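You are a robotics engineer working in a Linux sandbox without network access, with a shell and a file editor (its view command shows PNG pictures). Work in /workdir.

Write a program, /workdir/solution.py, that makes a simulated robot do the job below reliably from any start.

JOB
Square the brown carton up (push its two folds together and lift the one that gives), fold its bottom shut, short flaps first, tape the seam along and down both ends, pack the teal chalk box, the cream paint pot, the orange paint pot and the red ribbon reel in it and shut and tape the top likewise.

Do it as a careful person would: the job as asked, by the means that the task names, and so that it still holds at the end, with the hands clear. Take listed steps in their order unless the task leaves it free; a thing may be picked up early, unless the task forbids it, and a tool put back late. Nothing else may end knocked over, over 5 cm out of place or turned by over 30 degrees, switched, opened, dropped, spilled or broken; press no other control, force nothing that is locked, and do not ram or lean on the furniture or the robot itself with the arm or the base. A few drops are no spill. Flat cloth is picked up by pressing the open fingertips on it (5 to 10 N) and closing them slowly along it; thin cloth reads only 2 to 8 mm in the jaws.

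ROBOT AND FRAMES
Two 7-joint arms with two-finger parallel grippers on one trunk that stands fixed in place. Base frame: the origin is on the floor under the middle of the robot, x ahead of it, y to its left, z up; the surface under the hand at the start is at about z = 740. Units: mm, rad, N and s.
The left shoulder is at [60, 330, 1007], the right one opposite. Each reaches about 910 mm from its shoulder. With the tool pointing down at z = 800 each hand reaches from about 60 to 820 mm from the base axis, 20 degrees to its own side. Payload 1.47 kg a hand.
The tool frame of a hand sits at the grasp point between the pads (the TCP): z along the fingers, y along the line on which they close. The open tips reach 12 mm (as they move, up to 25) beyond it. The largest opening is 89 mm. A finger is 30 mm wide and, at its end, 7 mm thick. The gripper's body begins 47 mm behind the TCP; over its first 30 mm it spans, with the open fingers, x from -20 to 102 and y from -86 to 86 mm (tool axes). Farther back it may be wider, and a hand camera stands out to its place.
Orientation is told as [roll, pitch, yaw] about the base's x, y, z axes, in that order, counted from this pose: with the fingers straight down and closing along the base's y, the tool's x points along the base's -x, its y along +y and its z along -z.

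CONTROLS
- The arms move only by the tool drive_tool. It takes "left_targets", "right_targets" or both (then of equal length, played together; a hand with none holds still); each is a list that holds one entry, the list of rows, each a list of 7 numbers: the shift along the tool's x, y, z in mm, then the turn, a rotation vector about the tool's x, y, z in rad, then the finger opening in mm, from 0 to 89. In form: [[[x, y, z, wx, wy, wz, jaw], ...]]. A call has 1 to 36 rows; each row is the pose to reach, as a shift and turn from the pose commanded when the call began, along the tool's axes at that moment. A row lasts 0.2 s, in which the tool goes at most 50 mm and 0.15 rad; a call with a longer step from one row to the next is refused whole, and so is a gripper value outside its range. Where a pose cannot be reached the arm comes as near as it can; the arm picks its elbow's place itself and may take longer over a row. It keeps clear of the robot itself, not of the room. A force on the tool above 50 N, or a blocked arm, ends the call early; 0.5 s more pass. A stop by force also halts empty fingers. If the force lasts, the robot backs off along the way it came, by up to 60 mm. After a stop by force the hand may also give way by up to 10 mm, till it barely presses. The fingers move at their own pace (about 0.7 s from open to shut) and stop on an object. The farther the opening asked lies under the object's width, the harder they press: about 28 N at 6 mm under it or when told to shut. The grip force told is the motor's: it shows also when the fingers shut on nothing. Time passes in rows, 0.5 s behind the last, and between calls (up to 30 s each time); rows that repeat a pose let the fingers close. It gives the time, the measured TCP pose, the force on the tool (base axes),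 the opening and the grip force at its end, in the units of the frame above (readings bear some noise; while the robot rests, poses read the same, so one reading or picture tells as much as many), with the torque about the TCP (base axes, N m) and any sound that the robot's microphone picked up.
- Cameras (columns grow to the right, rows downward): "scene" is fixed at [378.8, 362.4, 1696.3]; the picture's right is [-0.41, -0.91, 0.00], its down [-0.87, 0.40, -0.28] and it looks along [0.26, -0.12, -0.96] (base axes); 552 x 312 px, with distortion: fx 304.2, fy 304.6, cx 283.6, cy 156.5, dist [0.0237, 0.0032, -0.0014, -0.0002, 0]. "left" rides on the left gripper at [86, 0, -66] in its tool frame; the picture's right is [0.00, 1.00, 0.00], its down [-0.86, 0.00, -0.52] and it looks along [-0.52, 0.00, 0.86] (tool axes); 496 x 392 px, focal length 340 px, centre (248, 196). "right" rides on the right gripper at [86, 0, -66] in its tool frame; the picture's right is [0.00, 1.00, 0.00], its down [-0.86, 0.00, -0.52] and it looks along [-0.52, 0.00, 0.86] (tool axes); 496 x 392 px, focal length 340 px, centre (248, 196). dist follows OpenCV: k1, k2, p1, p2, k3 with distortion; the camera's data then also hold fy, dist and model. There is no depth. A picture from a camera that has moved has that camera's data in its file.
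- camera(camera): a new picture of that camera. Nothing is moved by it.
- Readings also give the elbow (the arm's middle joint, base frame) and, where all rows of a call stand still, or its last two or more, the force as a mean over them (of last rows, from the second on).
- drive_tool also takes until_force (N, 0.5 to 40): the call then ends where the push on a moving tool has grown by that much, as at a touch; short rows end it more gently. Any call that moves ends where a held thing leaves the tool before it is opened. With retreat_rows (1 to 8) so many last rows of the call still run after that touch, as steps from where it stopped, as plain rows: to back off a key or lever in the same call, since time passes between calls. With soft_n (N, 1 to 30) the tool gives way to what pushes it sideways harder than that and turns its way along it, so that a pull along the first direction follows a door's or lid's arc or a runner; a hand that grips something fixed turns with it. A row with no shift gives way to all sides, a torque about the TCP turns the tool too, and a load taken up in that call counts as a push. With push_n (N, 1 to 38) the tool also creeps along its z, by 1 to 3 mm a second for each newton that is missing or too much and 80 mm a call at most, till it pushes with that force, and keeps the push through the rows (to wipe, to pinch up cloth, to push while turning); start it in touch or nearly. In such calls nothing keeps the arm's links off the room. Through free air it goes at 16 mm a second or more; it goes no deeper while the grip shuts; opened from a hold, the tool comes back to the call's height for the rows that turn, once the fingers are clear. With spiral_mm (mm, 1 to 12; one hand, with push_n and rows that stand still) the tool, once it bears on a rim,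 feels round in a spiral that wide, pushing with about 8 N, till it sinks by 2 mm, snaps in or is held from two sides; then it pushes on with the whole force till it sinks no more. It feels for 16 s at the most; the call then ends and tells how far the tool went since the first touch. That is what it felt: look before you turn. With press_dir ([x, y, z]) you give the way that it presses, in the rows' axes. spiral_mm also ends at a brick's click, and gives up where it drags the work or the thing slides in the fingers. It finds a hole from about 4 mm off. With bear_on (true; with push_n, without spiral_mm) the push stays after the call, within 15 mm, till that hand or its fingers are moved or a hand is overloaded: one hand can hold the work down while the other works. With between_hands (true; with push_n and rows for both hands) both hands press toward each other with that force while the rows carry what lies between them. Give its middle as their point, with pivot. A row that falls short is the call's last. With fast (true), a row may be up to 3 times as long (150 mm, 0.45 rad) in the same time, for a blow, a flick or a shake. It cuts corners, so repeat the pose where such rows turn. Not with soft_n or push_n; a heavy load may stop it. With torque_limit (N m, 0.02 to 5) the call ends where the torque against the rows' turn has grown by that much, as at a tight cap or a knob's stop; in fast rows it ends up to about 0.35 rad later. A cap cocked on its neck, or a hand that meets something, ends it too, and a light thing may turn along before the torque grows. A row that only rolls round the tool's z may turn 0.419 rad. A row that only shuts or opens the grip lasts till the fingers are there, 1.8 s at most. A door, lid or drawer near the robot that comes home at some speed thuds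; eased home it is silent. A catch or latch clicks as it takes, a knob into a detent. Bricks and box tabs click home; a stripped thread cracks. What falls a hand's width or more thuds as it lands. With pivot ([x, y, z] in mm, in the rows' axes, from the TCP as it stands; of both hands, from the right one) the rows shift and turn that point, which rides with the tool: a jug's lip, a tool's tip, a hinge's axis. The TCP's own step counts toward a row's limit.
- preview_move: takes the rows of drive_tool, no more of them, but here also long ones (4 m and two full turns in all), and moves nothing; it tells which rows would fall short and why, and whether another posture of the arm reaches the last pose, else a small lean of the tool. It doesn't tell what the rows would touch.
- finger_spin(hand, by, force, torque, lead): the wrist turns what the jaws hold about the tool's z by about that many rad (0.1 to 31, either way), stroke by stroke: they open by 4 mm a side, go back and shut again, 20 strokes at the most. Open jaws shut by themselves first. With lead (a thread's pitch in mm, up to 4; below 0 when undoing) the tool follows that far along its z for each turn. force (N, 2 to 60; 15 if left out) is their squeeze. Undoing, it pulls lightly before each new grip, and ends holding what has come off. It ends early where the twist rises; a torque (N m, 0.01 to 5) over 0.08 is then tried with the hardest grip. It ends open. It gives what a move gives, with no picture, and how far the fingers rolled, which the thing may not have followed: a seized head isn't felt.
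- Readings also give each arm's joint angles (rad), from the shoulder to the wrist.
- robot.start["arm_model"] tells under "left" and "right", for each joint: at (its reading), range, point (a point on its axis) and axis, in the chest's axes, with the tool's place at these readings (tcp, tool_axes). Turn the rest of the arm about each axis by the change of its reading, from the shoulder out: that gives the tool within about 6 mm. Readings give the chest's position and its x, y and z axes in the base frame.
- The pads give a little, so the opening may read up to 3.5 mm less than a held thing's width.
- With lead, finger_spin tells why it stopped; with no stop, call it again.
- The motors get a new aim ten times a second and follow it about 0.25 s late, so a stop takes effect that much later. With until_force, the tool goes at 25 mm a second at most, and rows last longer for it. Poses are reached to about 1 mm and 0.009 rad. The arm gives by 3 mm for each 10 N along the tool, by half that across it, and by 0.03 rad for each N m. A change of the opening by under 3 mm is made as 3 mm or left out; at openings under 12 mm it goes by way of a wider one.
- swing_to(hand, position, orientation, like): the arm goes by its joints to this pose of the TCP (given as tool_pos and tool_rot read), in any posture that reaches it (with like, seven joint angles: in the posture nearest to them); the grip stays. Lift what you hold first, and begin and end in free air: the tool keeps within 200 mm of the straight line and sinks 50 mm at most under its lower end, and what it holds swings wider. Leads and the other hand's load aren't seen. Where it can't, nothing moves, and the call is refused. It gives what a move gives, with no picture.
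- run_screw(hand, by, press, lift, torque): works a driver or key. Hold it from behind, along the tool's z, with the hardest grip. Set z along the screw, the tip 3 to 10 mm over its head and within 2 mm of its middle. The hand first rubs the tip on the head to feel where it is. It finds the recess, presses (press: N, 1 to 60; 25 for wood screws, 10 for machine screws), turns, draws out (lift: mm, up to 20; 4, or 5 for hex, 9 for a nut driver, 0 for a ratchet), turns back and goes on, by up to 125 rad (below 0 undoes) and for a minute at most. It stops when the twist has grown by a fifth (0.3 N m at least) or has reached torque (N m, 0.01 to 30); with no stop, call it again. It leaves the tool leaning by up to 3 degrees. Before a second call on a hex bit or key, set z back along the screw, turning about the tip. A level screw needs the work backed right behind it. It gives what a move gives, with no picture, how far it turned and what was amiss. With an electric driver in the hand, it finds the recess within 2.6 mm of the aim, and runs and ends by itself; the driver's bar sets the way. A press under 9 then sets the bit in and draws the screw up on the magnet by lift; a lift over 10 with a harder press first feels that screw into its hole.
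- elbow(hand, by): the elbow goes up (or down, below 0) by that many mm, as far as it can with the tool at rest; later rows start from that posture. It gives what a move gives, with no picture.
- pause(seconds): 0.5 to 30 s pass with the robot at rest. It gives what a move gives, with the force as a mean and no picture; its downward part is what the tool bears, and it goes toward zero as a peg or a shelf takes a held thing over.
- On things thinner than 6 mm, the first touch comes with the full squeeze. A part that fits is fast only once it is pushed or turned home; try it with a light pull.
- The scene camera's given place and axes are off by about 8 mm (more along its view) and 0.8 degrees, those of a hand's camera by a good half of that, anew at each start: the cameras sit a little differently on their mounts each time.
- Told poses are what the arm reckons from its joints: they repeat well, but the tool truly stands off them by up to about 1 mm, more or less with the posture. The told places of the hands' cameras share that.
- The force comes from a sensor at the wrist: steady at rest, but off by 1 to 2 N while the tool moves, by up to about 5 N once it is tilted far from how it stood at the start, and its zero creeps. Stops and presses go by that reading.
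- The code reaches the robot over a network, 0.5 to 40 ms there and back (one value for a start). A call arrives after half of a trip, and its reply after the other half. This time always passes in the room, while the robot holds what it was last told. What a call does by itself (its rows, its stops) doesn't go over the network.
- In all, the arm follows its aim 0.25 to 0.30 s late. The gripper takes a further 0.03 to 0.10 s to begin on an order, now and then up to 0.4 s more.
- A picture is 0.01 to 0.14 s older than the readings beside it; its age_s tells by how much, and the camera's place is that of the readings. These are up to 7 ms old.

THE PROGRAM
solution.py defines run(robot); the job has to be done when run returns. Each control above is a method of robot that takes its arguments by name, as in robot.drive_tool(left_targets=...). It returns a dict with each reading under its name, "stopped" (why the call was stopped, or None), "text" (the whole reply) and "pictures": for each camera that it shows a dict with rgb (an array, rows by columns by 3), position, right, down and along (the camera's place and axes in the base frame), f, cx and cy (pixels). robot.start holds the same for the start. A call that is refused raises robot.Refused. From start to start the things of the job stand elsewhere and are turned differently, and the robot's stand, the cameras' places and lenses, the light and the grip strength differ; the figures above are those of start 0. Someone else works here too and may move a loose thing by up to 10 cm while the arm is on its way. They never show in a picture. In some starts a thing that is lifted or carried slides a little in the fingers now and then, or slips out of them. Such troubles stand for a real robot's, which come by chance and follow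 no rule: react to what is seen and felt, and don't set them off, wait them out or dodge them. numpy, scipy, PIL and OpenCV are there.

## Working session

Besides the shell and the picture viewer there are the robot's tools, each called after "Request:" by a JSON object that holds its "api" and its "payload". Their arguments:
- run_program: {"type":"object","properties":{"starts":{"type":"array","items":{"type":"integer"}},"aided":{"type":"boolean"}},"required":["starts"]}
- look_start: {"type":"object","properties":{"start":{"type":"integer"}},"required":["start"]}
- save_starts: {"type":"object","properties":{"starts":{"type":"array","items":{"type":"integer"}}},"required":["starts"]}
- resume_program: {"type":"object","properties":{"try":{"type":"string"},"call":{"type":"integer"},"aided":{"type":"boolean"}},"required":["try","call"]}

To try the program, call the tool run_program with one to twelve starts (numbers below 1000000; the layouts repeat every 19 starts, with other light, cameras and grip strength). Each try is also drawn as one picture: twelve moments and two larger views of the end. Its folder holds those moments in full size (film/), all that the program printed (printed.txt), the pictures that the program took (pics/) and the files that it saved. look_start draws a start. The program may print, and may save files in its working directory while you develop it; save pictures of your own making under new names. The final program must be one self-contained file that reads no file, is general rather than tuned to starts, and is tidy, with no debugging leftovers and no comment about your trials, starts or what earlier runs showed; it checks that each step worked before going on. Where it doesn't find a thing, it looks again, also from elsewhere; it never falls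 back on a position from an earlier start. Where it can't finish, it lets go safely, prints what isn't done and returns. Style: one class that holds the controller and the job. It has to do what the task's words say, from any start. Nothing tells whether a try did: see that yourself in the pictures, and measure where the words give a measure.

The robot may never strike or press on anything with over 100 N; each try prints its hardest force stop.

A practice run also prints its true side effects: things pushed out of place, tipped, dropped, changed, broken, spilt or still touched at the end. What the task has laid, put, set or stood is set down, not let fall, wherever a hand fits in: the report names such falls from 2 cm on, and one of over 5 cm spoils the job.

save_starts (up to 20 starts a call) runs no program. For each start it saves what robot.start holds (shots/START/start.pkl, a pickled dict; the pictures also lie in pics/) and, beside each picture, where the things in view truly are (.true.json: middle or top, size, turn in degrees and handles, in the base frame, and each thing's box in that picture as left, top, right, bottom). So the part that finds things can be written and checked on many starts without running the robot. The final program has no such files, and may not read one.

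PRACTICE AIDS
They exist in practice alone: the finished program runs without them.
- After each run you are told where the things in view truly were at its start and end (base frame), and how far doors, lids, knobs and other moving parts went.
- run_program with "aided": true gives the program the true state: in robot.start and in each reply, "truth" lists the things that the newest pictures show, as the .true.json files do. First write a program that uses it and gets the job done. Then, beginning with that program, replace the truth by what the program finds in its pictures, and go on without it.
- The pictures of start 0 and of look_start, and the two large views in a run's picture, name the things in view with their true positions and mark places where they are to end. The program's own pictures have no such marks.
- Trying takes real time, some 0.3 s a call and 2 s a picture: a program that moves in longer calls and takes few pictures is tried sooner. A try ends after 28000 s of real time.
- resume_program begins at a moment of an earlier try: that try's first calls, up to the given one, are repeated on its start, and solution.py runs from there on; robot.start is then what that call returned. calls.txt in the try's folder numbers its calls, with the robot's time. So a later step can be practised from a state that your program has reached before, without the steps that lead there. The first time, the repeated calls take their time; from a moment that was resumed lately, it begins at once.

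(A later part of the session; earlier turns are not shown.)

```bash
cd /workdir && cat src/c_eyes.py src/d_find.py
```

```text
    # Seeing

    def view(self, hand):
        """A new picture of a hand's camera, as warmth, greenness and lightness against the table's grey."""
        picture = self.robot.camera(camera=hand)['pictures'][hand]
        return self.develop(hand, picture)

    def develop(self, hand, picture):
        red, green, blue = np.log(cv2.GaussianBlur(picture['rgb'].astype(np.float32), (0, 0), 0.8) + 6).transpose(2, 0, 1)
        tint = np.dstack([red - blue, green - (red + blue) / 2, (red + green + blue) / 3])
        if hand not in self.grey:
            plain = (np.abs(tint[..., 0]) < 0.22) & (np.abs(tint[..., 1]) < 0.1)
            plain &= tint[..., 2] > np.percentile(tint[..., 2], 60) - 0.4
            self.grey[hand] = np.median(tint[plain], axis=0)
        tint -= self.grey[hand]
        bare = ((np.abs(tint[..., :2]) < (0.1, 0.06)).all(axis=2) & (tint[..., 2] > -0.6)).astype(np.float32)
        for channel in (0, 1):
            tint[..., channel] -= cv2.blur(tint[..., channel] * bare, (121, 121)) / (cv2.blur(bare, (121, 121)) + 0.1)
        rows, columns = np.indices(tint.shape[:2])
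        fingers = (tint[..., 2] < -0.45) & (np.abs(tint[..., :2]).max(axis=2) < 0.25) & (rows > picture['cy'] + 35)
        if self.width(hand) > 80:
            fingers &= np.abs(columns - picture['cx']) > 90
        tint[cv2.dilate(fingers.astype(np.uint8), np.ones((7, 7))) > 0] = np.nan
        basis = np.column_stack([picture[name] for name in ('right', 'down', 'along')])
        return dict(hand=hand, tint=tint, position=vec(*picture['position']), basis=basis,
                    darkest=-1.0, f=picture['f'], centre=vec(picture['cx'], picture['cy']) - 0.5)

    def project(self, view, points):
        """Pixels (column, row) of points, with the camera's mount as it has been measured."""
        mount = self.mount[view['hand']]
        local = (points - view['position']) @ view['basis'] - mount[:3]
        local = local + np.cross(local, np.radians(mount[3:]))
        return local[..., :2] / np.maximum(local[..., 2:], 5) * view['f'] + view['centre']

    @staticmethod
    def likeness(view, colour):
        """How much each pixel has of a colour, from 0 to 1."""
        if colour not in view:
            hue = vec(*COLOURS[colour])
            strength = np.linalg.norm(hue)
            share = view['tint'][..., :2] @ hue / strength ** 2
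            astray = np.abs(view['tint'][..., :2] @ vec(-hue[1], hue[0])) / strength
            like = np.minimum(share, 2.2 - astray / (0.03 + 0.1 * strength * np.maximum(share, 1)))
            if colour in ('card', 'cream'):
                like = np.minimum(like, (1.9 - share) * 3 if colour == 'card' else 3 - share)
            view[colour] = np.nan_to_num(np.clip(like * (view['tint'][..., 2] > -1.7), 0, 1), nan=0.5).astype(np.float32)
        return view[colour]

    @staticmethod
    def sample(image, pixels, outside=np.nan):
        flat = np.clip(pixels, -9, 9999).reshape(-1, 2).astype(np.float32)
        flat = np.resize(flat, (len(flat) // 1000 + 1, 1000, 2))
        values = cv2.remap(image, flat, None, cv2.INTER_LINEAR, borderValue=float(outside))
        return values.ravel()[:pixels.size // 2].reshape(pixels.shape[:-1])

    def covered(self, view, colour, points):
        """The share of the points at which a picture has a colour."""
        return np.mean(self.sample(self.likeness(view, colour), self.project(view, np.array(points)), 0) > 0.6)

    def outline(self, view, bodies):
        """Points on a shape's outline in a picture: (two corners, the part between them, the normal, colour)."""
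        marks, first = [], 0
        cover = {colour: np.zeros(view['tint'].shape[:2], np.float32) for _, colour in bodies if colour}
        for points, colour in bodies:
            pixels = np.clip(self.project(view, points), -3000, 3000)
            hull = cv2.convexHull(pixels.astype(np.float32), returnPoints=False)[:, 0]
            for mask in [cover[colour]] if colour else cover.values():
                cv2.fillConvexPoly(mask, np.round(pixels[hull] * 16).astype(np.int32), 1 if colour else 0.5, shift=4)
            for a, b in zip(hull, np.roll(hull, -1)) if colour else ():
                side = pixels[b] - pixels[a]
                count = round(np.linalg.norm(side) / 5)
                normal = vec(side[1], -side[0]) / (np.linalg.norm(side) + 1e-9)
                for part in (np.arange(count) + 0.5) / max(count, 1):
                    marks.append((first + a, first + b, part, *normal, *(pixels[a] + side * part),
                                  list(cover).index(colour)))
            first += len(points)
        marks = np.array(marks).reshape(-1, 8)
        for index, colour in enumerate(cover):
            mine = marks[marks[:, 7] == index]
            inner, outer, beyond = (self.sample(cover[colour], mine[:, 5:7] + mine[:, 3:5] * out) for out in (-3, 2, 5))
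            yield colour, mine[(inner > 0.9) & (outer < 0.1) & (beyond < 0.1)]

    def edges(self, view, bodies, reach):
        """Where the picture has each colour's edge near the outline, and how many points could be tried."""
        steps = np.arange(-reach - 3, reach + 3.1, 0.5)
        found, tried = [], 0
        for colour, marks in self.outline(view, bodies):
            pixels = marks[:, None, 5:7] + marks[:, None, 3:5] * steps[:, None]
            like = np.nan_to_num(self.sample(self.likeness(view, colour), pixels), nan=0.5)
            total = np.cumsum(like, axis=1) - like / 2
            drop = (2 * total[:, 6:-6] - total[:, :-12] - total[:, 12:]) / 6
            best = np.argmax(drop - 0.15 * np.abs(steps[6:-6]) / reach, axis=1)
            rows = np.arange(len(marks))
            inner, outer = like[rows, best], like[rows, best + 12]
            middle = ((total[rows, best + 12] - total[rows, best]) / 12 - outer) / np.maximum(inner - outer, 0.1)
            offset = steps[best] + 6 * np.clip(middle, 0.2, 0.8)
            light = self.sample(view['tint'][..., 2].copy(), marks[:, 5:7] + marks[:, 3:5] * (offset[:, None] + 4))
            clear = light > view['darkest']
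            marks[:, 5:7] += marks[:, 3:5] * offset[:, None]
            found.append(marks[clear & (drop[rows, best] > 0.4)])
            tried += clear.sum()
        return np.vstack(found), tried

    def fit(self, shape, guess, spread, views, reaches=(12, 6, 3, 3), calibrate=False):
        """The shape's values that lay its outline on the pictures' edges, and the share of it that matches."""
        count = len(guess)
        guess, spread = vec(*guess), vec(*spread)
        if calibrate:
            guess, spread = np.r_[guess, np.zeros(12)], np.r_[spread, np.tile([5, 5, 5, 0.4, 0.4, 0.4], 2)]

        def misfit(values):
            if calibrate:
                self.mount = dict(zip(HANDS, values[count:].reshape(2, 6)))
            corners = np.vstack([points for points, _ in shape(values[:count])])
            errors = []
            for view, (marks, _) in zip(views, seen):
                a, b = corners[marks[:, 0].astype(int)], corners[marks[:, 1].astype(int)]
                pixels = self.project(view, a + (b - a) * marks[:, 2:3])
                errors.append(((pixels - marks[:, 5:7]) * marks[:, 3:5]).sum(axis=1))
            return np.concatenate(errors)

        def robust(values):
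            errors = misfit(values) / (reach / 4)
            return np.r_[errors / (1 + errors ** 2) ** 0.4, (values - guess) / spread]

        values = np.r_[guess[:count], *self.mount.values()][:len(guess)]
        for reach in reaches:
            seen = [self.edges(view, shape(values[:count]), reach) for view in views]
            values = least_squares(robust, values, x_scale=spread, max_nfev=12, ftol=1e-4).x
        matching = (np.abs(misfit(values)) < 1.5).sum()
        return values[:count], matching / max(20, sum(tried for _, tried in seen))

    def belied(self, bodies, views):
        """The share of the carton's outline with card just outside it or with none just inside."""
        middle, wrong = np.vstack([points for points, _ in bodies]).mean(axis=0), []
        for view in views:
            card = self.likeness(view, 'card')
            steps = np.arange(6, 13, 1.5)[:, None] * view['f'] / np.linalg.norm(middle - view['position'])
            for _, marks in self.outline(view, bodies):
                outer, inner = (marks[:, None, 5:7] + marks[:, None, 3:5] * steps * side for side in (1, -1))
                beyond, light = self.sample(card, outer), self.sample(view['tint'][..., 2].copy(), inner)
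                within = self.sample(np.maximum(card, self.likeness(view, 'orange')), inner)
                bad = (beyond > 0.7).all(axis=1) | ((within < 0.35) & (light > -1)).all(axis=1)
                wrong += bad[~np.isnan(beyond + light).any(axis=1)].tolist()
        return sum(wrong) / (len(wrong) + 20)

    def search(self, shape, guess, views, span, turns, step=10):
        """The place within a span and these turns where the shape best covers its colours."""
        origin = vec(guess[0], guess[1], 0)
        grid = np.arange(-span, span + 1, step)
        shifts = np.array([(x, y, 0) for x in grid for y in grid])
        best = (-1, None)
        for angle in turns:
            scores = []
            for colour in {colour for _, colour in shape(guess)}:
                points = np.vstack([(body + (body.mean(axis=0) - body) * 0.12)[::max(1, len(body) // 16 * 2 - 1)]
                                    for body, own in shape((*guess[:2], guess[2] + angle, *guess[3:])) if own == colour])
                for view in views:
                    if 'soft ' + colour not in view:
                        like = np.where(view['tint'][..., 2] < -1.0, np.maximum(0.5, self.likeness(view, colour)),
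                                        self.likeness(view, colour))
                        view['soft ' + colour] = cv2.GaussianBlur(like, (0, 0), 2.5)
                    pixels = self.project(view, shifts[:, None] + points)
                    scores.append(self.sample(view['soft ' + colour], pixels, 0.5).mean(axis=1))
            score = np.mean(scores, axis=0)
            if score.max() > best[0]:
                best = (score.max(), (*(origin + shifts[score.argmax()])[:2], guess[2] + angle, *guess[3:]))
        return vec(*best[1])


    # Finding things

    def look(self, height=1080.0, **ways):
        """Flies the hands to their viewpoints and returns what they see."""
        self.fly(height, **ways)
        return [self.view(hand) for hand in ways]

    def overhead(self, hand, x, y, distance=420.0):
        """A view straight down on a point of the table, or from as near to it as the arm gets."""
        way = viewpoint(vec(min(x, 820), min(y, (self.side or 475) - 170), TABLE), distance=distance)
        return self.look(**{hand: self.within_reach(hand, way)})

    def park(self, *hands):
        for hand in hands:
            self.fly(1080, **{hand: (PARKED[hand], tool(0), 89)})

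    def locate(self, shape, guesses, spread, views):
        """The values of a shape at one of the guesses or round about; None if the pictures don't show it."""
        best = (0.36, None)
        for wide, guess in itertools.product((False, True), guesses):
            if best[0] < (0.7 if wide else 0.85):
                start = self.search(shape, guess, views, 130, range(-36, 37, 6)) if wide else guess
                values, share = self.fit(shape, start, spread, views)
                best = max(best, (share - self.belied(shape(values), views), values), key=lambda option: option[0])
        return best[1]

    def slot_is_left(self, place, views):
        """Whether the dark slots between the blank's upper flaps lie on the side against its yaw."""
        middle, u, v = axes(place, 11)
        darkness = []
        for side in (-1, 1):
            points = middle + np.array([[u * (side * 35 + a) + v * b for a in range(-8, 9)]
                                        for b in (-110, -90, -70, 70, 90, 110)])
            light = np.vstack([self.sample(view['tint'][..., 2].copy(), self.project(view, points)) for view in views])
            darkness.append(np.nan_to_num(np.ptp(light, axis=1)).sum())
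        return darkness[0] > darkness[1]

    def survey(self):
        """Finds the blank, measures the cameras' mounts on it, and maps the table and the things on it."""
        for x in (500, 620, 400):
            views = self.look(right=(vec(x, -120, 1090), tool(-90), 89)) + self.look(left=(vec(x, 220, 1090), tool(90), 89))
            self.mount = {hand: np.zeros(6) for hand in HANDS}
            guesses = [self.search(flat_blank, (x, 50, yaw), views, 240, range(0, 45, 5), 15) for yaw in range(-180, 0, 45)]
            blank = min((self.fit(flat_blank, guess, (50, 50, 20), views, (20, 12))[0] for guess in guesses),
                        key=lambda place: self.belied(flat_blank(place), views))
            blank, share = self.fit(flat_blank, blank, (50, 50, 20), views, (12, 6, 5), calibrate=True)
            if share > 0.6:
                break
        else:
            raise Unfinished("the flat carton wasn't found")
        x, y = np.clip(blank[0], 420, 600), np.clip(blank[1], -40, 140)
        self.park('right')
        views += self.look(left=(vec(x, y + 10, 1080), tool(-90), 89))
        views += self.look(0, left=(vec(x - 40, y + 120, 900), tool(0, 10), 89))
        left = self.overhead('left', x - 60, 300) + self.overhead('left', x + 130, 300)
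        views += self.look(right=(vec(x, y - 80, 1080), tool(90), 89))
        views += self.look(0, right=(vec(x - 40, y - 110, 920), tool(0, 10), 89))
        right = self.overhead('right', x + 130, y - 60) + self.overhead('right', x + 20, y - 310)
        views += left + right
        blank, _ = self.fit(flat_blank, blank, (50, 50, 20), views, (8, 5, 3, 3), calibrate=True)
        blank[2] = wrap(blank[2] + (90 if self.slot_is_left(blank, views[:2]) else 270)) - 90
        self.carton, self.shape = vec(*blank, FLAT), lying_tube
        self.front = self.table_front(views, round(blank[0]) - 60) or blank[0] - 130
        self.side = self.table_side(left, self.front) or 450.0
        self.leaflet = self.leaflet_foot(views, self.front, self.side - 480) or (self.front + 375, self.side - 480, 0)
        for name in GOODS:
            self.places[name] = self.spot(name, left)
        self.places['tape gun'] = self.spot_gun(right[1:])
        for name in [name for name, place in self.places.items() if place is None]:
            self.find(name)

    def patches(self, view, colour):
        """Where a picture clearly has a colour; cream is pale, so it must also be lighter than what is round it."""
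        mask = self.likeness(view, colour) > 0.6
        if colour == 'cream':
            light = np.nan_to_num(view['tint'][..., 2], nan=-0.5)
            mask &= light > cv2.blur(light, (101, 101)) + 0.16
        return cv2.morphologyEx(mask.astype(np.uint8), cv2.MORPH_OPEN, np.ones((4, 4)))

    def blobs(self, view, colour, height):
        """Points at a height under the middles of a picture's patches of a colour."""
        _, _, stats, middles = cv2.connectedComponentsWithStats(cv2.dilate(self.patches(view, colour), np.ones((7, 7))))
        for area, middle in zip(stats[1:, 4], middles[1:]):
            ray = view['basis'] @ vec(*((middle - view['centre']) / view['f']), 1)
            depth = (TABLE + height - view['position'][2]) / ray[2]
            if depth > 0 and 900 < area * (depth / view['f']) ** 2 < 14000:
                yield view['position'] + ray * depth

    def spot(self, name, views):
        """Where one of the goods stands or lies on the table, or None."""
        best = (0.48, None, self.sizes[name])
        for tipped in (False, True):
            shape, size = good(name, tipped)
            for point in [point for view in views for point in self.blobs(view, GOODS[name][0], size[2] * 0.7)]:
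                free = self.gap(np.array([(*point, 0)]), self.obstacles(*self.places)) > 0
                if free and point[0] > self.front - 10 and point[1] > self.side - 640:
                    turns = range(0, 180, 10) if size[0] > size[1] else [0]
                    guess = self.search(shape, (*point[:2], 0), views, 16, turns, 4)
                    place, share = self.fit(shape, guess, (20, 20, 20), views, (8, 5, 3))
                    best = max(best, (share - 0.1 * tipped, place, size), key=lambda option: option[0])
        self.sizes[name] = best[2]
        return best[1]

    def spot_gun(self, views):
        """Where the tape gun lies, or None: its red handle leads away from the red hub of its roll."""
        view, = views
        red = cv2.GaussianBlur(self.likeness(view, 'red'), (0, 0), 4)

        def bearings(point, line):
            lines = np.array([point + line @ turn(Z, yaw).T for yaw in range(360)])
            redness = self.sample(red, self.project(view, lines), 0).mean(axis=1)
            return [wrap(redness.argmax())] if redness.max() > 0.45 else []

        guesses = [(hub - turn(Z, yaw) @ GUN_HUB, yaw, 0) for hub in self.blobs(view, 'red', 54)
                   for yaw in bearings(hub, np.array([(x, -17, -12) for x in range(-130, -30, 10)]) - GUN_HUB)]
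        if self.gun_home is not None:
            guesses += [(handle + along(yaw + back) * 90 - turn(Z, yaw + back) @ turn(X, rest) @ (0, -17, 0), yaw + back, rest)
                        for handle in self.blobs(view, 'red', 30)
                        for yaw in bearings(handle, np.outer(range(-45, 46, 10), X))
                        for back in (0, 180) for rest in GUN_RESTS if rest]
        best = (0.5, None, 0)
        for point, yaw, rest in guesses:
            shape, marks = (functools.partial(lying_gun, rest=rest, bodies=bodies) for bodies in (None, GUN_MARKS))
            place = (*point[:2], yaw)
            if rest:
                place = self.search(marks, place, views, 30, range(-9, 10, 3), 5)
            place, share = self.fit(shape, place, (20, 20, 20), views)
            if rest:
                seen = min(self.covered(view, colour, points) for points, colour in marks(place))
                share = min(share + 0.1 * (rest == -90), seen + 0.15)
            best = max(best, (share, place, rest), key=lambda option: option[0])
        self.gun_rest = best[2]
        return best[1]

    def find(self, name):
        """Looks for the gun or one of the goods, first where it last was."""
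        hand, ys = ('right', (780, 630, 480)) if name == 'tape gun' else ('left', (170, 320, 470))
        last = [self.places[name][:2]] if self.places.get(name) is not None else []
        for x, y in last + [(self.front + depth, self.side - y) for y in ys for depth in (300, 140, 430)]:
            views = self.overhead(hand, x, y, 400)
            place = self.spot_gun(views) if name == 'tape gun' else self.spot(name, views)
            if place is not None:
                self.places[name] = place
                return place
        raise Unfinished(f"the {name} wasn't found")

    def find_carton(self, shape, *guesses, spread=(15, 15, 6, 4, 10, 5)):
        """Looks at the carton from both sides and notes how it stands; returns the views."""
        spread = spread[:len(guesses[0])]
        target = np.mean([points.mean(axis=0) for points, _ in shape(guesses[0])], axis=0)
        for yaws, tilt, distance in (((100, -80), 33, 430), ((125, -110), 30, 460), ((70, -130), 25, 400)):
            views = self.look(**{hand: self.within_reach(hand, viewpoint(target, yaw, tilt, distance))
                                 for hand, yaw in zip(HANDS, yaws)})
            values = self.locate(shape, guesses, spread, views)
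            if values is not None:
                self.carton, self.shape = values, shape
                return views
        raise Unfinished("the carton isn't as it should be")

    def find_carton_afresh(self):
        """Looks for the carton however its walls and flaps stand, as it is thought to lie or else as it lay before."""
        for shape, values in filter(None, ((self.shape, self.carton), self.earlier)):
            try:
                return self.find_carton(shape, values, *((*values[:3], *form) for form in FORMS[shape]))
            except Unfinished:
                continue
        raise Unfinished("the carton wasn't found again")

    def check_carton(self, *hands):
        """Makes sure that nobody has moved the carton; a doubt that a closer look has cleared isn't raised again."""
        if self.belied(self.shape(self.carton), [self.view(hand) for hand in hands]) > 0.12:
            cleared = self.doubted is not None and np.linalg.norm(self.doubted - self.carton[:3]) < 6
            self.doubted = None if cleared else self.carton[:3].copy()
            self.ensure(cleared, "the carton has been moved")

    def approach(self, height, **ways):
        """Flies the hands to where they begin their work on the carton."""
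        self.ensure(self.fly(height, **ways), "the carton can't be reached")
        self.check_carton(*ways)

    def feel_down(self, *pairs):
        """Lowers both hands gently through room that should be free."""
        self.ensure(self.move_both(*pairs, step=5, until_force=7), "the hands didn't get to the carton")

    def obstacles(self, *without):
        """Blocks for the wall, the leaflet, what stands behind and on the far right, and the loose things."""
        foot, forth, _ = axes(self.leaflet)
        blocks = [(500, self.side + 510, 0, 2000, 500, 0, 3000), (500, self.side - 1245, 0, 2000, 300, 0, 835),
                  (self.front + 720, self.side - 130, 0, 200, 130, 0, 835)]
        blocks += [(*(foot + forth * (back + 100))[:2], self.leaflet[2], 100, 235, 0, top)
                   for back, top in ((-5, 790), (12, 845), (32, 900), (52, 955), (72, 1010))]
        for name, place in self.places.items():
            if name in without or place is None:
                continue
            if name == 'tape gun':
                middle, u, v = axes(place)
                blocks += [(*(middle + u * a + v * b)[:2], place[2], *size) for a, b, *size in (
                    (36, 10, 0, 0, 54, 798), (-88, -17, 65, 11, 0, 783), (55, -25, 100, 25, 13, 798))]
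            else:
                length, width, height = self.sizes[name]
                size = (length / 2, width / 2, 0) if length > width else (0, 0, width / 2)
                blocks.append((*place[:3], *size, TABLE + height))
        return blocks

    @staticmethod
    def rim_balls(place, length, width):
        """Small balls round a footprint on the table."""
        middle, u, v = axes(place, 10)
        rim = [(a, b) for a in np.linspace(-1, 1, 15) for b in (-1, 1)]
        rim += [(a, b) for a in (-1, 1) for b in np.linspace(-0.8, 0.8, 9)]
        return np.array([(*(middle + u * a * length / 2 + v * b * width / 2), 1) for a, b in rim])

    def arm_room(self, hand, way, blocks):
        """The gap that elbow and forearm keep at a way point; far below zero if it is out of reach."""
        q = self.inverse(hand, *way[:2])
        if q is None:
            return -100.0
        other = self.chain[HANDS[hand == 'left']]['point'][0]
        return self.gap(self.arm_balls(hand, q), blocks + [(*other[:2], 0, 0, 0, 90, 1400)])

    def choose(self, options, blocks, enough=18.0):
        """The value of the option (value, cost, balls, {hand: way points}) with most room for its cost, and that room."""
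        ranked = []
        for value, cost, balls, ways in options:
            ways = [(hand, way) for hand in ways for way in ways[hand]]
            balls = np.vstack([*balls, *(self.hand_balls(*way) for _, way in ways)])
            ranked.append((min(enough, self.gap(balls, blocks)), cost, value, ways))
        best = (-np.inf, None, None)
        for room, cost, value, ways in sorted(ranked, key=lambda option: option[1] - option[0]):
            for hand, way in ways:
                if room - cost > best[0]:
                    room = min(room, self.arm_room(hand, way, blocks))
            if room - cost > best[0]:
                best = (room - cost, value, room)
        return best[1:]


    def around(self, name):
        return self.obstacles(name) + [(*self.carton[:3], 116, 81, 0, TABLE + WAIST[self.shape] + 128)]

    def point_at(self, hand, name, point, by):
        """Brings the shut fingertips over a point from which they can go on by a stretch; returns the way to it."""
        options = []
        for yaw, lean in itertools.product(range(0, 360, 30), (0, -15, 15, -30, 30, -45, 45)):
            rotation = tool(yaw, lean)
            way = (point - rotation @ vec(-FINGER_EDGE * np.sign(lean), 0, tip_reach(0)), rotation, 0)
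            options.append((way, abs(lean) / 8 + abs(wrap(yaw)) / 60, [],
                            {hand: [raised(way, 50), (way[0] + by, rotation, 0)]}))
        way, room = self.choose(options, self.around(name), 24)
        self.ensure(room > 0 and self.fly(1000, **{hand: raised(way, 50)}), f"the {name} is out of reach")
        return way

    def slide(self, hand, name, top, by, depth=20):
        """Slides a thing over the table under the fingertips, which feel for its top from a point down to a depth."""
        way = self.point_at(hand, name, top, by)
        if self.move(hand, raised(way, 10), step=5, rest=2, until_force=5):
            zero = self.force(hand)
            if self.touch(hand, -Z * depth, 2.5):
                self.press(hand, -Z, 9 if name == 'tape gun' else 6, 0.3, zero)
                self.shift(hand, by, step=8)
                self.places[name] = self.places[name] + by
        self.shift(hand, Z * (depth + 30), step=15)
```

```bash
cd /workdir && cat src/e_square.py; python3 dev/an.py 085_start38 200 | tail -45; python3 dev/an.py 085_start45 200 | tail -45
```

```text
    # Squaring the carton up

    @staticmethod
    def fold_ways(values, height=0.0):
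        """Both hands just outside the two folds of the lying tube."""
        middle, u, _ = axes(values, height)
        half = u * (LENGTH / 2 + WIDTH / 2 * cos(values[3]) + 5)
        rise = Z * WIDTH * (sin(values[3]) - sin(FLAT))
        return palm(middle - half, -u, 5), palm(middle + half + rise, u, 15, camera=-1)

    @staticmethod
    def side_way(hand, at, half, pitch, tilt=24.0):
        """A hand on its side of something at (x, y, z, yaw), the fingers raised by pitch from straight down."""
        out = along(at[3] + (90 if hand == 'left' else -90))
        return palm(vec(*at[:3]) + out * half, out, tilt, along(at[3]) * sin(pitch) - Z * cos(pitch))

    def place_for_blank(self):
        """The place nearest to the blank where there is room to open it and to stand it up."""
        def option(place):
            middle, u, v = axes(place)
            leaning = [(*(middle + u * (SLIDE - 189 - rise) + v * b + Z * rise), 1)
                       for rise in (20, 55) for b in range(-120, 121, 20)]
            opened = (*(middle + u * (SLIDE - 75) + Z * 88), place[2] + 90)
            ways = zip(self.fold_ways((*place, FLAT)), (self.side_way(hand, opened, 140, 40, 36) for hand in HANDS))
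            away = np.linalg.norm(place - self.carton[:3])
            cost = (away > 0) * 5 + away / 60 + abs(place[2] + 90) / 6 + abs(place[1] - 50) / 60
            return place, cost, [self.rim_balls(place, 372, 248), leaning], dict(zip(HANDS, ways))

        nearest = max(self.front + 118, 420)
        places = [vec(*place) for place in itertools.product(
            np.arange(nearest, max(nearest + 1, 601), 20), range(-40, 161, 15), range(-104, -75, 7))]
        fine = np.array(list(itertools.product(range(-12, 13, 6), range(-8, 9, 4), range(-4, 5, 2))))
        places = list(self.choose(map(option, places), self.obstacles())[0] + fine)
        if abs(self.carton[2] + 90) < 19 and nearest - 15 < self.carton[0] < 615:
            places.append(self.carton[:3])
        return self.choose(map(option, places), self.obstacles())[0]

    def drag_route(self, goal):
        """Places that the blank passes on its way to a goal, turning where there is room."""
        def option(pivot):
            route, length = route_through(self.carton[:3], (*pivot, self.carton[2]), (*pivot, goal[2]), goal)
            return route, length / 50, [self.rim_balls(place, 372, 248) for place in route[3:]], {}

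        pivots = [goal[:2] + (dx, dy) for dx in range(-60, 41, 20) for dy in range(-80, 81, 20)]
        return self.choose([option(pivot) for pivot in pivots if pivot[0] > self.front + 85], self.obstacles())[0]

    def drag_blank(self, goal):
        """Slides the blank towards a place under the fingertips of both hands."""
        swing = np.clip(wrap(goal[2] - self.carton[2]), -90, 90)
        route = self.drag_route(vec(*goal[:2], self.carton[2] + swing))

        def tips(place, heights):
            yaw = place[2] - self.carton[2] - swing / 2
            return tuple((vec(*place[:2], height) + along(yaw + side) * 95, tool(yaw), 0)
                         for side, height in zip((90, -90), heights))

        above = TABLE + tip_reach(0) + 20 + WIDTH * sin(self.carton[3])
        self.approach(1000, **dict(zip(HANDS, tips(self.carton, (above + 130, above + 130)))))
        self.move_both(tips(self.carton, (above + 50, above + 50)), step=20)
        self.feel_down(tips(self.carton, (above, above)))
        zero = {hand: self.force(hand) for hand in HANDS}
        if all(self.touch(hand, -Z * 22, 3) for hand in HANDS):
            for hand in HANDS:
                self.press(hand, -Z, 6.5, 0.25, zero[hand])
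            heights = [self.aim[hand][0][2] for hand in HANDS]
            self.move_both(*(tips(place, heights) for place in route), step=10, spin=0.06)
            self.carton[:3] = route[-1]
        self.rise(40)

    def rise(self, by):
        self.move_both([raised(self.aim[hand], by) for hand in HANDS], step=20)

    def take_folds(self):
        """Sets the fingertips against the two folds; returns the points where they touch, or None."""
        u = along(self.carton[2])
        self.approach(1000, **dict(zip(HANDS, self.fold_ways(self.carton, 130))))
        self.move_both(self.fold_ways(self.carton, 60), step=20)
        self.feel_down(self.fold_ways(self.carton, 12))
        for hand, way, corner, clear in zip(HANDS, self.fold_ways(self.carton), (3.3, 9.8), (0.5, 2.0)):
            if hand == 'left' or self.carton[3] < FLAT + 2:
                if not self.touch(hand, -Z * 19, 3) or self.aim[hand][0][2] > way[0][2] + corner + 4:
                    return None
                self.shift(hand, Z * clear)
            else:
                self.shift(hand, -Z * 2.5)
        self.shift('left', u * 5, step=3)
        if not self.touch('right', -u * 25, 4 if self.carton[3] < 15 else 1.5):
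            return None
        return [self.aim[hand][0] + self.aim[hand][1] @ vec(side * FINGER_EDGE, 0, tip_reach(60))
                for hand, side in zip(HANDS, (-1, 1))]

    def open_tube(self, left, right, slide):
        """Pushes the folds together and lifts the right one until the walls stand upright."""
        u, start = along(self.carton[2]), max(FLAT, self.carton[3])
        hinge = right - (u * cos(start) + Z * sin(start)) * WIDTH

        def squeezing(angle, preload, tilt, slid):
            lift = 30 * (sin(tilt) - sin(5))
            angle -= math.degrees(math.asin(lift / LENGTH))
            low = left + u * slid * slide + Z * lift
            high = hinge + u * slid * slide + (u * cos(angle) + Z * sin(angle)) * WIDTH - Z * min(2, angle / 20)
            inward = unit(high - low) * preload
            return palm(low + inward * (1, 1, 0), -u, tilt), palm(high - inward, u, 15, camera=-1)

        stages = [(6, 13, 5, 0), (10, 11, 5, 0), (15, 8, 5, 0), (20, 6, 5, 0), (30, 4, 5, 0),
                  (45, 2, 5, 0.18), (60, 1, 5, 0.45), (75, 1, 9, 0.82), (88, 1, 15, 1)]
        stages = [stage for stage in stages if stage[0] > start]
        stages = [(start, stages[0][1], 5, 0)] * 3 + stages
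        if not self.move_both(*(squeezing(*stage) for stage in stages), step=5, spin=0.04):
            return False
        return self.move('right', palm(hinge + u * (slide + 7) + Z * 144.5, u, 15, camera=-1), step=3)

    def bend_past_square(self, corner):
        """The left hand takes over on the upper wall and leans the tube over, so that it springs back to square."""
        u = along(self.carton[2])
        landing = (vec(*corner[:2], TABLE + WIDTH + 2 * CARD + tip_reach(0)) + u * 38, tool(self.carton[2] + 180), 0)
        start = self.aim['left'][0]
        self.move('left', (start - u * 12 - Z * 3, None, 64), (start - u * 28 + Z * 60,), (start - u * 28 + Z * 185,),
                  raised(landing, 20), step=20, rest=4)
        zero = self.force('left')
        self.move('left', raised(landing, -2), step=5, rest=3)
        if not self.press('left', -Z, 11, 0.3, zero, 1.5):
            return
        start = self.aim['right'][0]
        self.move('right', (start + u * 20 + Z * 5, None, 66), (start + u * 40 + Z * 60,), step=10)

        def arc(first, angles):
            return [(self.aim['left'][0] + (u * (cos(a) - cos(first)) + Z * (sin(a) - sin(first))) * WIDTH,)
                    for a in angles]

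        self.move('left', *arc(87, range(89, 138, 2)), step=6, rest=4, push_n=11)
        self.sync()
        self.shift('left', Z * 2)
        self.move('left', *arc(135, range(132, 94, -3)), step=8)
        self.shift('left', Z * 25, step=5)

    def square_up(self):
        for _ in range(10):
            if 74 < self.carton[3] < 108:
                return
            flat = self.carton[3] < 12
            goal = self.place_for_blank() if flat else self.carton[:3]
            guesses = [self.carton]
            if not np.array_equal(goal, self.carton[:3]):
                self.drag_blank(goal)
            else:
                slide = SLIDE if flat else 0.0
                folds = self.take_folds()
                if folds and self.open_tube(*folds, slide):
                    u = along(self.carton[2])
                    self.bend_past_square(folds[0] + u * slide)
                    guesses = [(*(folds[0] + u * (slide + 105 + 75 * cos(corner)))[:2], self.carton[2], corner)
                               for corner, in FORMS[lying_tube]]
                self.rise(50)
            self.find_carton(lying_tube, *guesses, spread=(20, 20, 8, 10 if len(guesses) > 1 or not flat else 0.5))
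        raise Unfinished("the carton didn't open")

    # Turning the carton

    def place_for_carton(self):
        """The place with room for folding, taping, turning over and packing."""
        def option(place):
            floor, u, v = axes(place)
            ring = [(*(floor + along(a) * 138 + Z * 10), 2) for a in range(0, 360, 10)]
            roll = [(*(floor + u * (198 + 45 * cos(a)) + v * b + Z * (147 + 45 * sin(a))), 9)
                    for a in (-90, -60, -30, 0, 30) for b in (-16, 16)]
            ways = {hand: [self.side_way(hand, (*(floor + Z * rise), yaw), half, -45) for rise, yaw, half in (
                (124, 0, 135), (113, place[2], 100), (51, place[2], 100))] for hand in HANDS}
            ways['left'] += [self.packing_way(name, slot, place) for name, (_, _, slot) in GOODS.items()]
            ways['right'] += [gun_pose(GUN_SEAT, floor + u * s + Z * (level + h), u, slope) for level in (103, 175)
                              for s, h, slope in ((125, 15, 88), (140, -49, 88), (-134, -12, 34), (-120, -42, 34))]
            cost = abs(place[0] - 510) / 25 + abs(place[1] - 45) / 25 + abs(place[2] + 14) / 2 + abs(floor @ v - 175) / 20
            return place, cost, [ring, roll], ways

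        nearest = max(self.front + 110, 440)
        places = itertools.product(np.arange(nearest, max(nearest + 1, 571), 15), range(0, 121, 15), (-10, -14, -18))
        # The taping arm clears the robot's body only where the seam's line passes it on the left.
        places = [vec(*place) for place in places if 140 < vec(*place[:2], 0) @ along(place[2] + 90) < 210]
        return self.choose(map(option, places), self.obstacles())[0]

    def rows_through(self, ways):
        return [row for a, b in zip(ways, ways[1:]) for row in self.between(a, b, self.rows_for(a, b, 25, 0.1))]

    def carrying_style(self, hand, stages, half, angle):
        """The hand's easiest way points through stages (place, part done, gap), as a function of the squeeze."""
        def style(pitch, first, last):
            def way(at, part, gap):
                raising = pitch + angle * (0.5 - part) / (2 if gap > 30 else 1)
                return self.side_way(hand, at, half + gap, raising, first + (last - first) * min(1, part * 1.2))
            return lambda squeeze=0.0: [way(at, part, gap or -squeeze) for at, part, gap in stages]

        def merit(ways):
            first, rows = ways()[0], self.rows_through(ways())
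            q = self.inverse(hand, *first[:2])
            if q is None:
                return -2000
            ease, _, course = self.best_posture(hand, first, q, rows)
            balls = [self.hand_balls(*row) for row in rows] + [self.arm_balls(hand, q) for q in course[::3]]
            return ease + 2 * min(15, self.gap(np.vstack(balls), self.obstacles()))

        best = (-np.inf, None)
        for values in itertools.product((0, -10, -20, 10) if angle else (0, 15, -15, 30, -30), (24, 36, 48), (24, 36)):
            if best[0] < 28:
                best = max(best, (merit(style(*values)), style(*values)), key=lambda pair: pair[0])
        return best[1]

    def carry(self, start, end, half, height, angle=0, clear=22.0):
        """Takes the carton between both hands from start to end, (x, y, z, yaw), and tips its far side down by angle."""
        up, side = vec(0, 0, 1, 0), along(start[3] + 90)
        high = [vec(*at[:2], height, at[3]) for at in (start, end)]
        stages = [(start + up * 150, 0, 35), (start + up * 50, 0, clear), (start, 0, clear), (start, 0, 0)]
        stages += [(high[0] + (high[1] - high[0]) * k / 12, k / 12, 0) for k in range(13)]
        stages += [(end + up * 5, 1, 0), (end, 1, 0), (end, 1, 3), (end, 1, 22), (end + up * 130, 1, 35)]
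        styles = [self.carrying_style(hand, stages, half, angle) for hand in HANDS]

        def pairs(first, last, squeeze=0.0):
            return list(zip(*(ways(squeeze) for ways in styles)))[first:last]

        def distance(pair):
            return sum(self.rows_for(self.aim[hand], way, 1, 0.01) for hand, way in zip(HANDS, pair))

        self.ensure(self.fly(1050, **dict(zip(HANDS, pairs(0, 1)[0]))), "the carton can't be reached")
        for hand, ways in zip(HANDS, styles):
            self.set_elbow(hand, self.rows_through(ways()))
        self.check_carton(*HANDS)
        squeeze, force = -1.0, 0.0
        try:
            self.feel_down(*pairs(1, 3))
            self.move_both(*pairs(2, 3), rest=3)
            zero = self.force('left') - self.force('right')
            self.move_both(*pairs(3, 4, -2), step=6)
            while force < 7.5 and squeeze < 11:
                squeeze += np.clip((9 - force) * 0.5, 1, 3)
                self.move_both(*pairs(3, 4, squeeze), step=2, rest=3)
                force = (self.force('left') - self.force('right') - zero) @ side / 2
            self.ensure(force > 5, "the hands didn't get hold of the carton")
            self.ensure(self.move_both(*pairs(4, -4, squeeze), step=12, spin=0.07), "the carton couldn't be carried")
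        except Unfinished:
            passed = pairs(0, -4, squeeze)
            self.move_both(*passed[np.argmin([distance(pair) for pair in passed])::-1], step=10, spin=0.07)
            raise
        self.move_both(*pairs(-4, -2, squeeze), step=2)
        self.move_both(*pairs(-2, None), step=15)

    def find_carried(self, shape, values):
        self.earlier = (self.shape, self.carton)
        self.shape, self.carton = shape, vec(*values)
        self.find_carton(shape, values)
        self.earlier = None

    def stand_up(self):
        """Stands the tube on its top flaps, bottom up."""
        if self.shape is lying_tube:
            self.square_up()
            self.station = self.place_for_carton()
            x, y, yaw, corner = self.carton
            self.carry(vec(x, y, TABLE + CARD + sin(corner) * WIDTH / 2, yaw + 90),
                       vec(*self.station[:2], TABLE + WAIST[standing_tube], 0), 113.5, TABLE + 155, 90,
                       18 + WIDTH / 2 * abs(cos(corner)))
            self.find_carried(standing_tube, (*self.station[:2], -90, *OPEN))

    def bring_to_station(self):
        """Sets the carton on its place; from far round it is first held by its ends and turned halfway."""
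        level = TABLE + WAIST[self.shape] + 10
        halfway = sum(heading(self.station - self.chain[hand]['point'][0]) for hand in HANDS) / 2 - 45
        for _ in range(4):
            place = self.carton[:3]
            if np.linalg.norm(place[:2] - self.station[:2]) < 14 and abs(place[2] - self.station[2]) < 3:
                return
            across, half, goal = (90, 113.5, halfway) if place[2] < halfway - 5 else (0, 78.5, self.station[2])
            self.carry(vec(*place[:2], level, place[2] + across), vec(*self.station[:2], level, goal + across),
                       half, level + 12)
            self.find_carried(self.shape, (*self.station[:2], goal, *self.carton[3:]))
        raise Unfinished("the carton couldn't be brought to its place")

    def turn_over(self):
        """Tips the carton onto its far end and from there onto its taped bottom."""
        for before, after, form in ((standing_tube, carton_on_end, (90,)), (carton_on_end, upright_carton, OPEN)):
            if self.shape is before:
                self.carry(vec(*self.carton[:2], TABLE + WAIST[before], self.carton[2]),
                           vec(*self.station[:2], TABLE + WAIST[after], self.station[2]), 78.5, TABLE + 178, 90)
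                self.find_carried(after, (*self.station, *form))

== 085_start38 [0.0,0.0,0.0] [1.0,1.0,1.0] [1.0,1.0,1.0] belied<=0.10 share>=0.61
 #8 SWING left [-3 -1 5 18 0 14 18] [ 2 -1 0 18 0 14 18] [ 0 -1 2 18 0 14 18]
#28 survey [630.3 64.7 -73. 2. ] 386.0 524.0 (848.0, 74.0, -8) err 2
#94 place_for_carton [511. 45. -14.]
 #179 tape<attempt l[440 62 941] F[-4.4 2.4 16.2] w34 r[ 650 -122 1066] F[ 2. -3. -5.6] w22 thud C[496 -31 864] y-13
#181 measure_seat RAISED Unfinished("the tape gun doesn't sit in the hand as it should") 0.04 0.00 C[496 -31 864] y-13
 #182 STOP let_go<attempt stopped in row 4 (left hand): the held thing left the tool; the commanded pose is now the 
#205 find tape gun [ 701.7 -202.1 34.4] tap[1 0 0] 0 (([ 701, -202, 769]), 34.0, 0)
#255 lay_tape ..r .r ...r r .rr rr r r ........r .r r ..srs q1=0.3
#352 find red ribbon reel [828.1 406.4 -0.6] red[1 0 0] (54, 54, 31) (([827, 406, 755]), 6
#456 lay_tape ..r r ...r r .rr rr r r ........r ..r r ...s q1=0.9
 #462 SHORT put_gun_back<tape right row 20 (row 20: joint 1, 6 at its end (1 is at the shoulder); short by 7.0 mm and 0.07 rad)
 #463 SHORT put_gun_back<tape right row 1 (row 1: joint 1, 6 at its end (1 is at the shoulder); short by 4.0 mm and 0.035 rad)
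 #469 SHORT unwind<unwind right row 1 (row 1: joint 7 at its end (1 is at the shoulder); short by 18.0 mm and 0.0 rad)
 #470 UNWIND right [ 27 -14 -15 11 17 -14 -31] [ 2 -5 0 21 0 15 2]
== 085_start45 [0.0,0.0,0.0] [1.0,1.0,1.0] [1.0,1.0,1.0] belied<=0.26 share>=0.48
 #8 SWING left [-3 -1 5 18 0 14 18] [ 1 -1 2 18 0 14 18] [-1 -1 3 18 0 14 18]
 #11 SWING left [-1 -1 3 18 0 14 18] [ 3 -1 0 18 0 14 18] [ 1 -1 1 18 0 14 18]
#29 survey [628. 54.3 -65.4 2. ] 436.0 528.0 (895.0, 78.0, 0) err 1
#97 place_for_carton [546. 75. -10.]
 #124 SWING right [ 3 11 -1 4 6 18 10] [ 3 10 -4 4 8 18 9] [ 3 11 -1 4 6 18 10]
 #183 STOP tape<attempt stopped in row 15 (right hand): the held thing left the tool; the commanded pose is now th
#183 tape RAISED Slipped('the tape gun slipped out of the hand') 0.01 0.01 C[537 0 864] y-5 bB=88 fB=87
#190 find tape gun [ 593.9 -210.5 -28. ] tap[1 0 0] 0 (([ 593, -210, 769]), -28.0, 0)
#192 find tape gun [ 593.7 -211.2 -28. ] tap[ 1 -1 0] 0 (([ 593, -210, 769]), -28.0, 0)
#201 find tape gun [ 712.9 -236.9 5.6] tap[ 1 -1 0] 0 (([ 712, -236, 769]), 6.0, 0)
#203 find tape gun [ 713. -236.6 5.6] tap[ 1 -1 0] 0 (([ 712, -236, 769]), 6.0, 0)
#209 check_carton RAISED Unfinished('the carton has been moved') 0.77 0.31 C[537 1 864] y-6 bB=51 fB=51 lB=87
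#283 lay_tape ..r ..r ...r r .r rr r r ........r .r r ..s q1=0.5
 #315 SWING left [ 6 0 -3 16 1 16 20] [ 2 0 0 16 1 16 19] [ 6 0 -3 16 1 16 20]
 #317 SWING left [ 5 0 -5 21 8 10 8] [ 2 0 -2 21 8 10 8] [ 5 0 -5 21 8 10 8]
 #318 SWING left [ 5 0 -5 21 8 10 8] [ 2 0 -2 21 8 10 8] [ 5 0 -5 21 8 10 8]
 #373 STOP put_in<pack stopped in row 12 (left hand): the held thing left the tool; the commanded pose is now the
 #373 put_in<pack S l[ 622 385 1000] F[ 0. -0.3 -0.7] w0 r[ 564 -126 1113] F[-0.7 -0.1 0.1] w88 thud C[532 -1 790] y170
#373 put_in RAISED Slipped('the orange paint pot slipped out of the hand') 0.18 0.00 C[532 -1 790] y170
#383 find orange paint pot [637. 430.5 -7.1] ora[ 0 -1 0] (47, 47, 54) (([637, 431, 767]),
#401 find red ribbon reel [764. 467.9 2.9] red[1 0 0] (54, 54, 31) (([763, 468, 755]), -59
 #417 STOP put_in<pack stopped in row 15 (left hand): the held thing left the tool; the commanded pose is now the
 #417 put_in<pack S l[ 655 253 1000] F[ 0.3 0. -0.3] w0 r[ 563 -126 1113] F[-0.6 0.1 0.2] w88 thud C[532 -1 790] y170
#417 put_in RAISED Slipped('the red ribbon reel slipped out of the hand') 0.25 0.00 C[532 -1 790] y170
#428 find red ribbon reel [676.9 293.5 -0. ] red[ 1 -1 0] (54, 54, 31) (([676, 295, 755]),
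 #518 SHORT lay_tape<tape right row 1 (row 1: the arm would meet the robot's body; short by 6.0 mm and 0.035 rad)
#518 lay_tape RAISED Unfinished("the tape gun didn't get along") 1.00 0.00 C[534 -2 790] y170
 #519 withdraw_gun l[585 113 862] F[-1.5 0.4 12.7] w0 r[ 278 126 1050] F[-0.5 -0.2 -3.5] w22 snap C[534 -2 790] y170
#538 fc upright_carton [548.1 73.5 -10.4 89.1 90. 92.5] [0.48, 0.46, 0.48, 0.46] C[534 -2 790] y170
```

```bash
cd /workdir && grep -n -E "^ *#(1[6-9][0-9]|2[0-2][0-9]) " runs/085_start38/log.txt | cut -c1-230; echo; grep -E "^ *#(4[4-9][0-9]) " runs/085_start38/log.txt | cut -c1-230; ls runs/085_start38 | head -80 | tr '\n' ' '; sed -n 175,200p runs/085_start38/calls.txt | cut -c1-200
```

```text
28:#160 find_carton standing_tube [513.6  46.5 -13.5  91.3  85.   44.3] [0.65, 0.38, 0.65, 0.38] C[496 -31 864] y-13 t90 bB=42 fB=46 fT=2 lB=86 lW=90 rB=87
29:#160 shut OK
30:#160 shut OK
31:#170 take_gun [ 604.  -266.3   33.9] 45.1 [-57.8 -17.7   0.1]
32:#172 check_carton 0.00
33:#178 hold_flaps C[496 -31 864] y-13 t90 bB=90 fB=90 fT=2 lB=90 lW=90 rB=90
34:  #179 tape<attempt  l[440  62 941] F[-4.4  2.4 16.2] w34 r[ 650 -122 1066] F[ 2.  -3.  -5.6] w22 thud C[496 -31 864] y-13 t90 bB=90 fB=90 fT=2 lB=90 lW=90 rB=90
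35:#181 measure_seat RAISED Unfinished("the tape gun doesn't sit in the hand as it should") 0.04 0.00 C[496 -31 864] y-13 t90 bB=90 fB=90 fT=2 lB=90 lW=90 rB=90
36:  #182 STOP let_go<attempt stopped in row 4 (left hand): the held thing left the tool; the commanded pose is now the 
37:#190 put_gun_back (array([ 701, -202,  769]), 34.0, 0)
38:#190 let_go
39:#194 find_carton standing_tube [514.4  46.7 -13.7  89.6  90.  103.8] [0.66, 0.45, 0.41, 0.66, 0.76] C[495 -29 864] y-13 t90 bB=52 fB=52 fT=1 lB=87 lW=90 rB=87
40:#194 shut OK
41:#197 find_carton standing_tube [514.4  46.6 -13.9  89.5  90.   92.9] [0.72, 0.66, 0.72, 0.66] C[495 -29 864] y-13 t90 bB=52 fB=52 fT=1 lB=87 lW=90 rB=87
42:#200 is_taped [0.0, 0.0, 0.0]
43:#205 find tape gun [ 701.7 -202.1   34.4] tap[1 0 0] 0 (array([ 701, -202,  769]), 34.0, 0)
44:#214 take_gun [ 702.5 -201.1   34.4] 44.4 [-53.5 -17.4  -3.9]
45:#216 check_carton 0.04
46:#222 hold_flaps C[495 -28 864] y-13 t90 bB=90 fB=90 fT=1 lB=90 lW=90 rB=90
47:#225 measure_seat [-55.8 -17.   -2.4] 44.5 1.00 true 43.6 [-54.  -17.4  -3. ] [-1  3  2 17  8 10 16]

  #456 lay_tape<tap  l[554  82 863] F[-0.7  0.6 11.3] w0 r[300 104 973] F[-3.1 -2.7 -5.1] w22 snap C[493 -30 790] y165 t90 bB=90 bT=90 fB=90 fT=90 lB=90 lT=90 lW=90 rT=90
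#456 lay_tape ..r r ...r r .rr rr r r ........r ..r r ...s  q1=0.9
#461 measure_seat [-60.1 -17.   -3.9] 44.9 0.98 true 43.8 [-57.4 -17.3  -4.3] [ 22  -8 -13  17  26  -9  -6]
  #462 SHORT put_gun_back<tape right row 20 (row 20: joint 1, 6 at its end (1 is at the shoulder); short by 7.0 mm and 0.07 rad)
  #463 SHORT put_gun_back<tape right row 1 (row 1: joint 1, 6 at its end (1 is at the shoulder); short by 4.0 mm and 0.035 rad)
#468 put_gun_back (array([ 706, -199,  769]), 34.0, 0)
  #469 SHORT unwind<unwind right row 1 (row 1: joint 7 at its end (1 is at the shoulder); short by 18.0 mm and 0.0 rad)
  #470 UNWIND right [ 27 -14 -15  11  17 -14 -31] [ 2 -5  0 21  0 15  2]
#473 find_carton upright_carton [514.1  44.2 -15.2  90.   90.   93.2] [0.61, 0.44, 0.61, 0.44] C[493 -30 790] y165 t90 bB=90 bT=90 fB=90 fT=90 lB=90 lT=90 lW=90 rT=90
#476 is_taped [1.0, 1.0, 1.0]
#476 tape OK
#476 let_go
calls.txt film film.png log.txt pics printed.txt s_028.pkl s_031.pkl s_047.pkl s_050.pkl s_066.pkl s_069.pkl s_077.pkl s_094.pkl s_099.pkl s_107.pkl s_110.pkl s_113.pkl s_121.pkl s_124.pkl s_127.pkl s_135.pkl s_138.pkl s_142.pkl s_157.pkl s_160.pkl s_170.pkl s_172.pkl s_178.pkl s_190.pkl s_194.pkl s_197.pkl s_200.pkl s_205.pkl s_214.pkl s_216.pkl s_222.pkl s_225.pkl s_255.pkl s_260.pkl s_267.pkl s_270.pkl s_273.pkl s_277.pkl s_285.pkl s_288.pkl s_291.pkl s_300.pkl s_303.pkl s_306.pkl s_312.pkl s_314.pkl s_318.pkl s_320.pkl s_326.pkl s_328.pkl s_332.pkl s_334.pkl s_341.pkl s_344.pkl s_348.pkl s_350.pkl s_352.pkl s_361.pkl s_367.pkl s_369.pkl s_373.pkl s_375.pkl s_378.pkl s_383.pkl s_398.pkl s_401.pkl s_411.pkl s_413.pkl s_422.pkl s_425.pkl s_456.pkl s_461.pkl s_468.pkl s_473.pkl 175 401.8 s drive_tool
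176 403.3 s drive_tool
177 404.6 s drive_tool
178 405.9 s drive_tool
179 413.9 s drive_tool
180 415.6 s drive_tool
181 415.7 s camera
182 417.3 s drive_tool
183 418.2 s drive_tool
184 426.0 s drive_tool
185 427.3 s drive_tool
186 433.2 s drive_tool
187 434.1 s drive_tool
188 437.5 s drive_tool
189 439.5 s drive_tool
190 441.0 s drive_tool
191 442.2 s swing_to
192 447.9 s drive_tool
193 447.9 s camera
194 448.0 s camera
195 450.5 s drive_tool
196 450.5 s camera
197 450.5 s camera
198 455.6 s drive_tool
199 455.6 s camera
200 455.7 s camera
```

```bash
cd /workdir/dev && python3 t28.py 085_start45 085_start38 085_start39 085_start40 085_start41 085_start42 085_start43 085_start44 085_start46 085_start47 2>&1 | tail -30; cat t28.py
```

```text
start45 standing_tube near,far [7, 7]
start45 standing_tube near,far [63, 65]
start45 upright_carton near,far [102, 102]
start38 standing_tube near,far [7, 7]
start38 standing_tube near,far [65, 63]
start38 upright_carton near,far [102, 101]
start39 standing_tube near,far [64, 63]
start39 upright_carton near,far [99, 102]
start40 standing_tube near,far [62, 64]
start40 upright_carton near,far [100, 102]
start41 standing_tube near,far [63, 62]
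start41 upright_carton near,far [100, 101]
start42 standing_tube near,far [67, 62]
start42 upright_carton near,far [104, 102]
start43 standing_tube near,far [63, 65]
start43 upright_carton near,far [102, 103]
start44 standing_tube near,far [64, 64]
start44 upright_carton near,far [103, 102]
start46 standing_tube near,far [62, 64]
start46 upright_carton near,far [101, 102]
start47 standing_tube near,far [63, 63]
start47 upright_carton near,far [98, 101]
from off import *
ims=[]
for r in sys.argv[1:]:
    j=job(int(r.split('start')[1])%19); r='/workdir/runs/'+r
    for n in [int(l.split()[0][1:]) for l in open(r+'/log.txt') if ' is_taped' in l]:
        st=pickle.load(open(r+f'/s_{n:03d}.pkl','rb')); top,u,v=axes(st['carton'],WAIST[globals()[st['shape']]]+51.5); o=[]
        for f,side in ((f'/v_{n-1:03d}l.pkl',-1),(f'/v_{n:03d}r.pkl',1)):
            V=load(j,r+f); hs=np.arange(4,104); P=top+u*side*113.5-np.outer(hs,Z)
            like=j.sample(j.likeness(V,'orange'),j.project(V,P),0)>.6; o.append(int(hs[np.argmin(like[3:])+3]) if not like[3:].all() else 104)
            G=top+u*side*113.5-Z*(np.arange(-10,115,.5)[:,None,None])+v*np.arange(-45,45,.5)[None,:,None]
            ims.append(cv2.remap(V['rgb'][:,:,::-1],j.project(V,G).astype(np.float32),None,cv2.INTER_CUBIC))
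        print(r[-7:],st['shape'],'near,far',o)
mont(ims,8)
```

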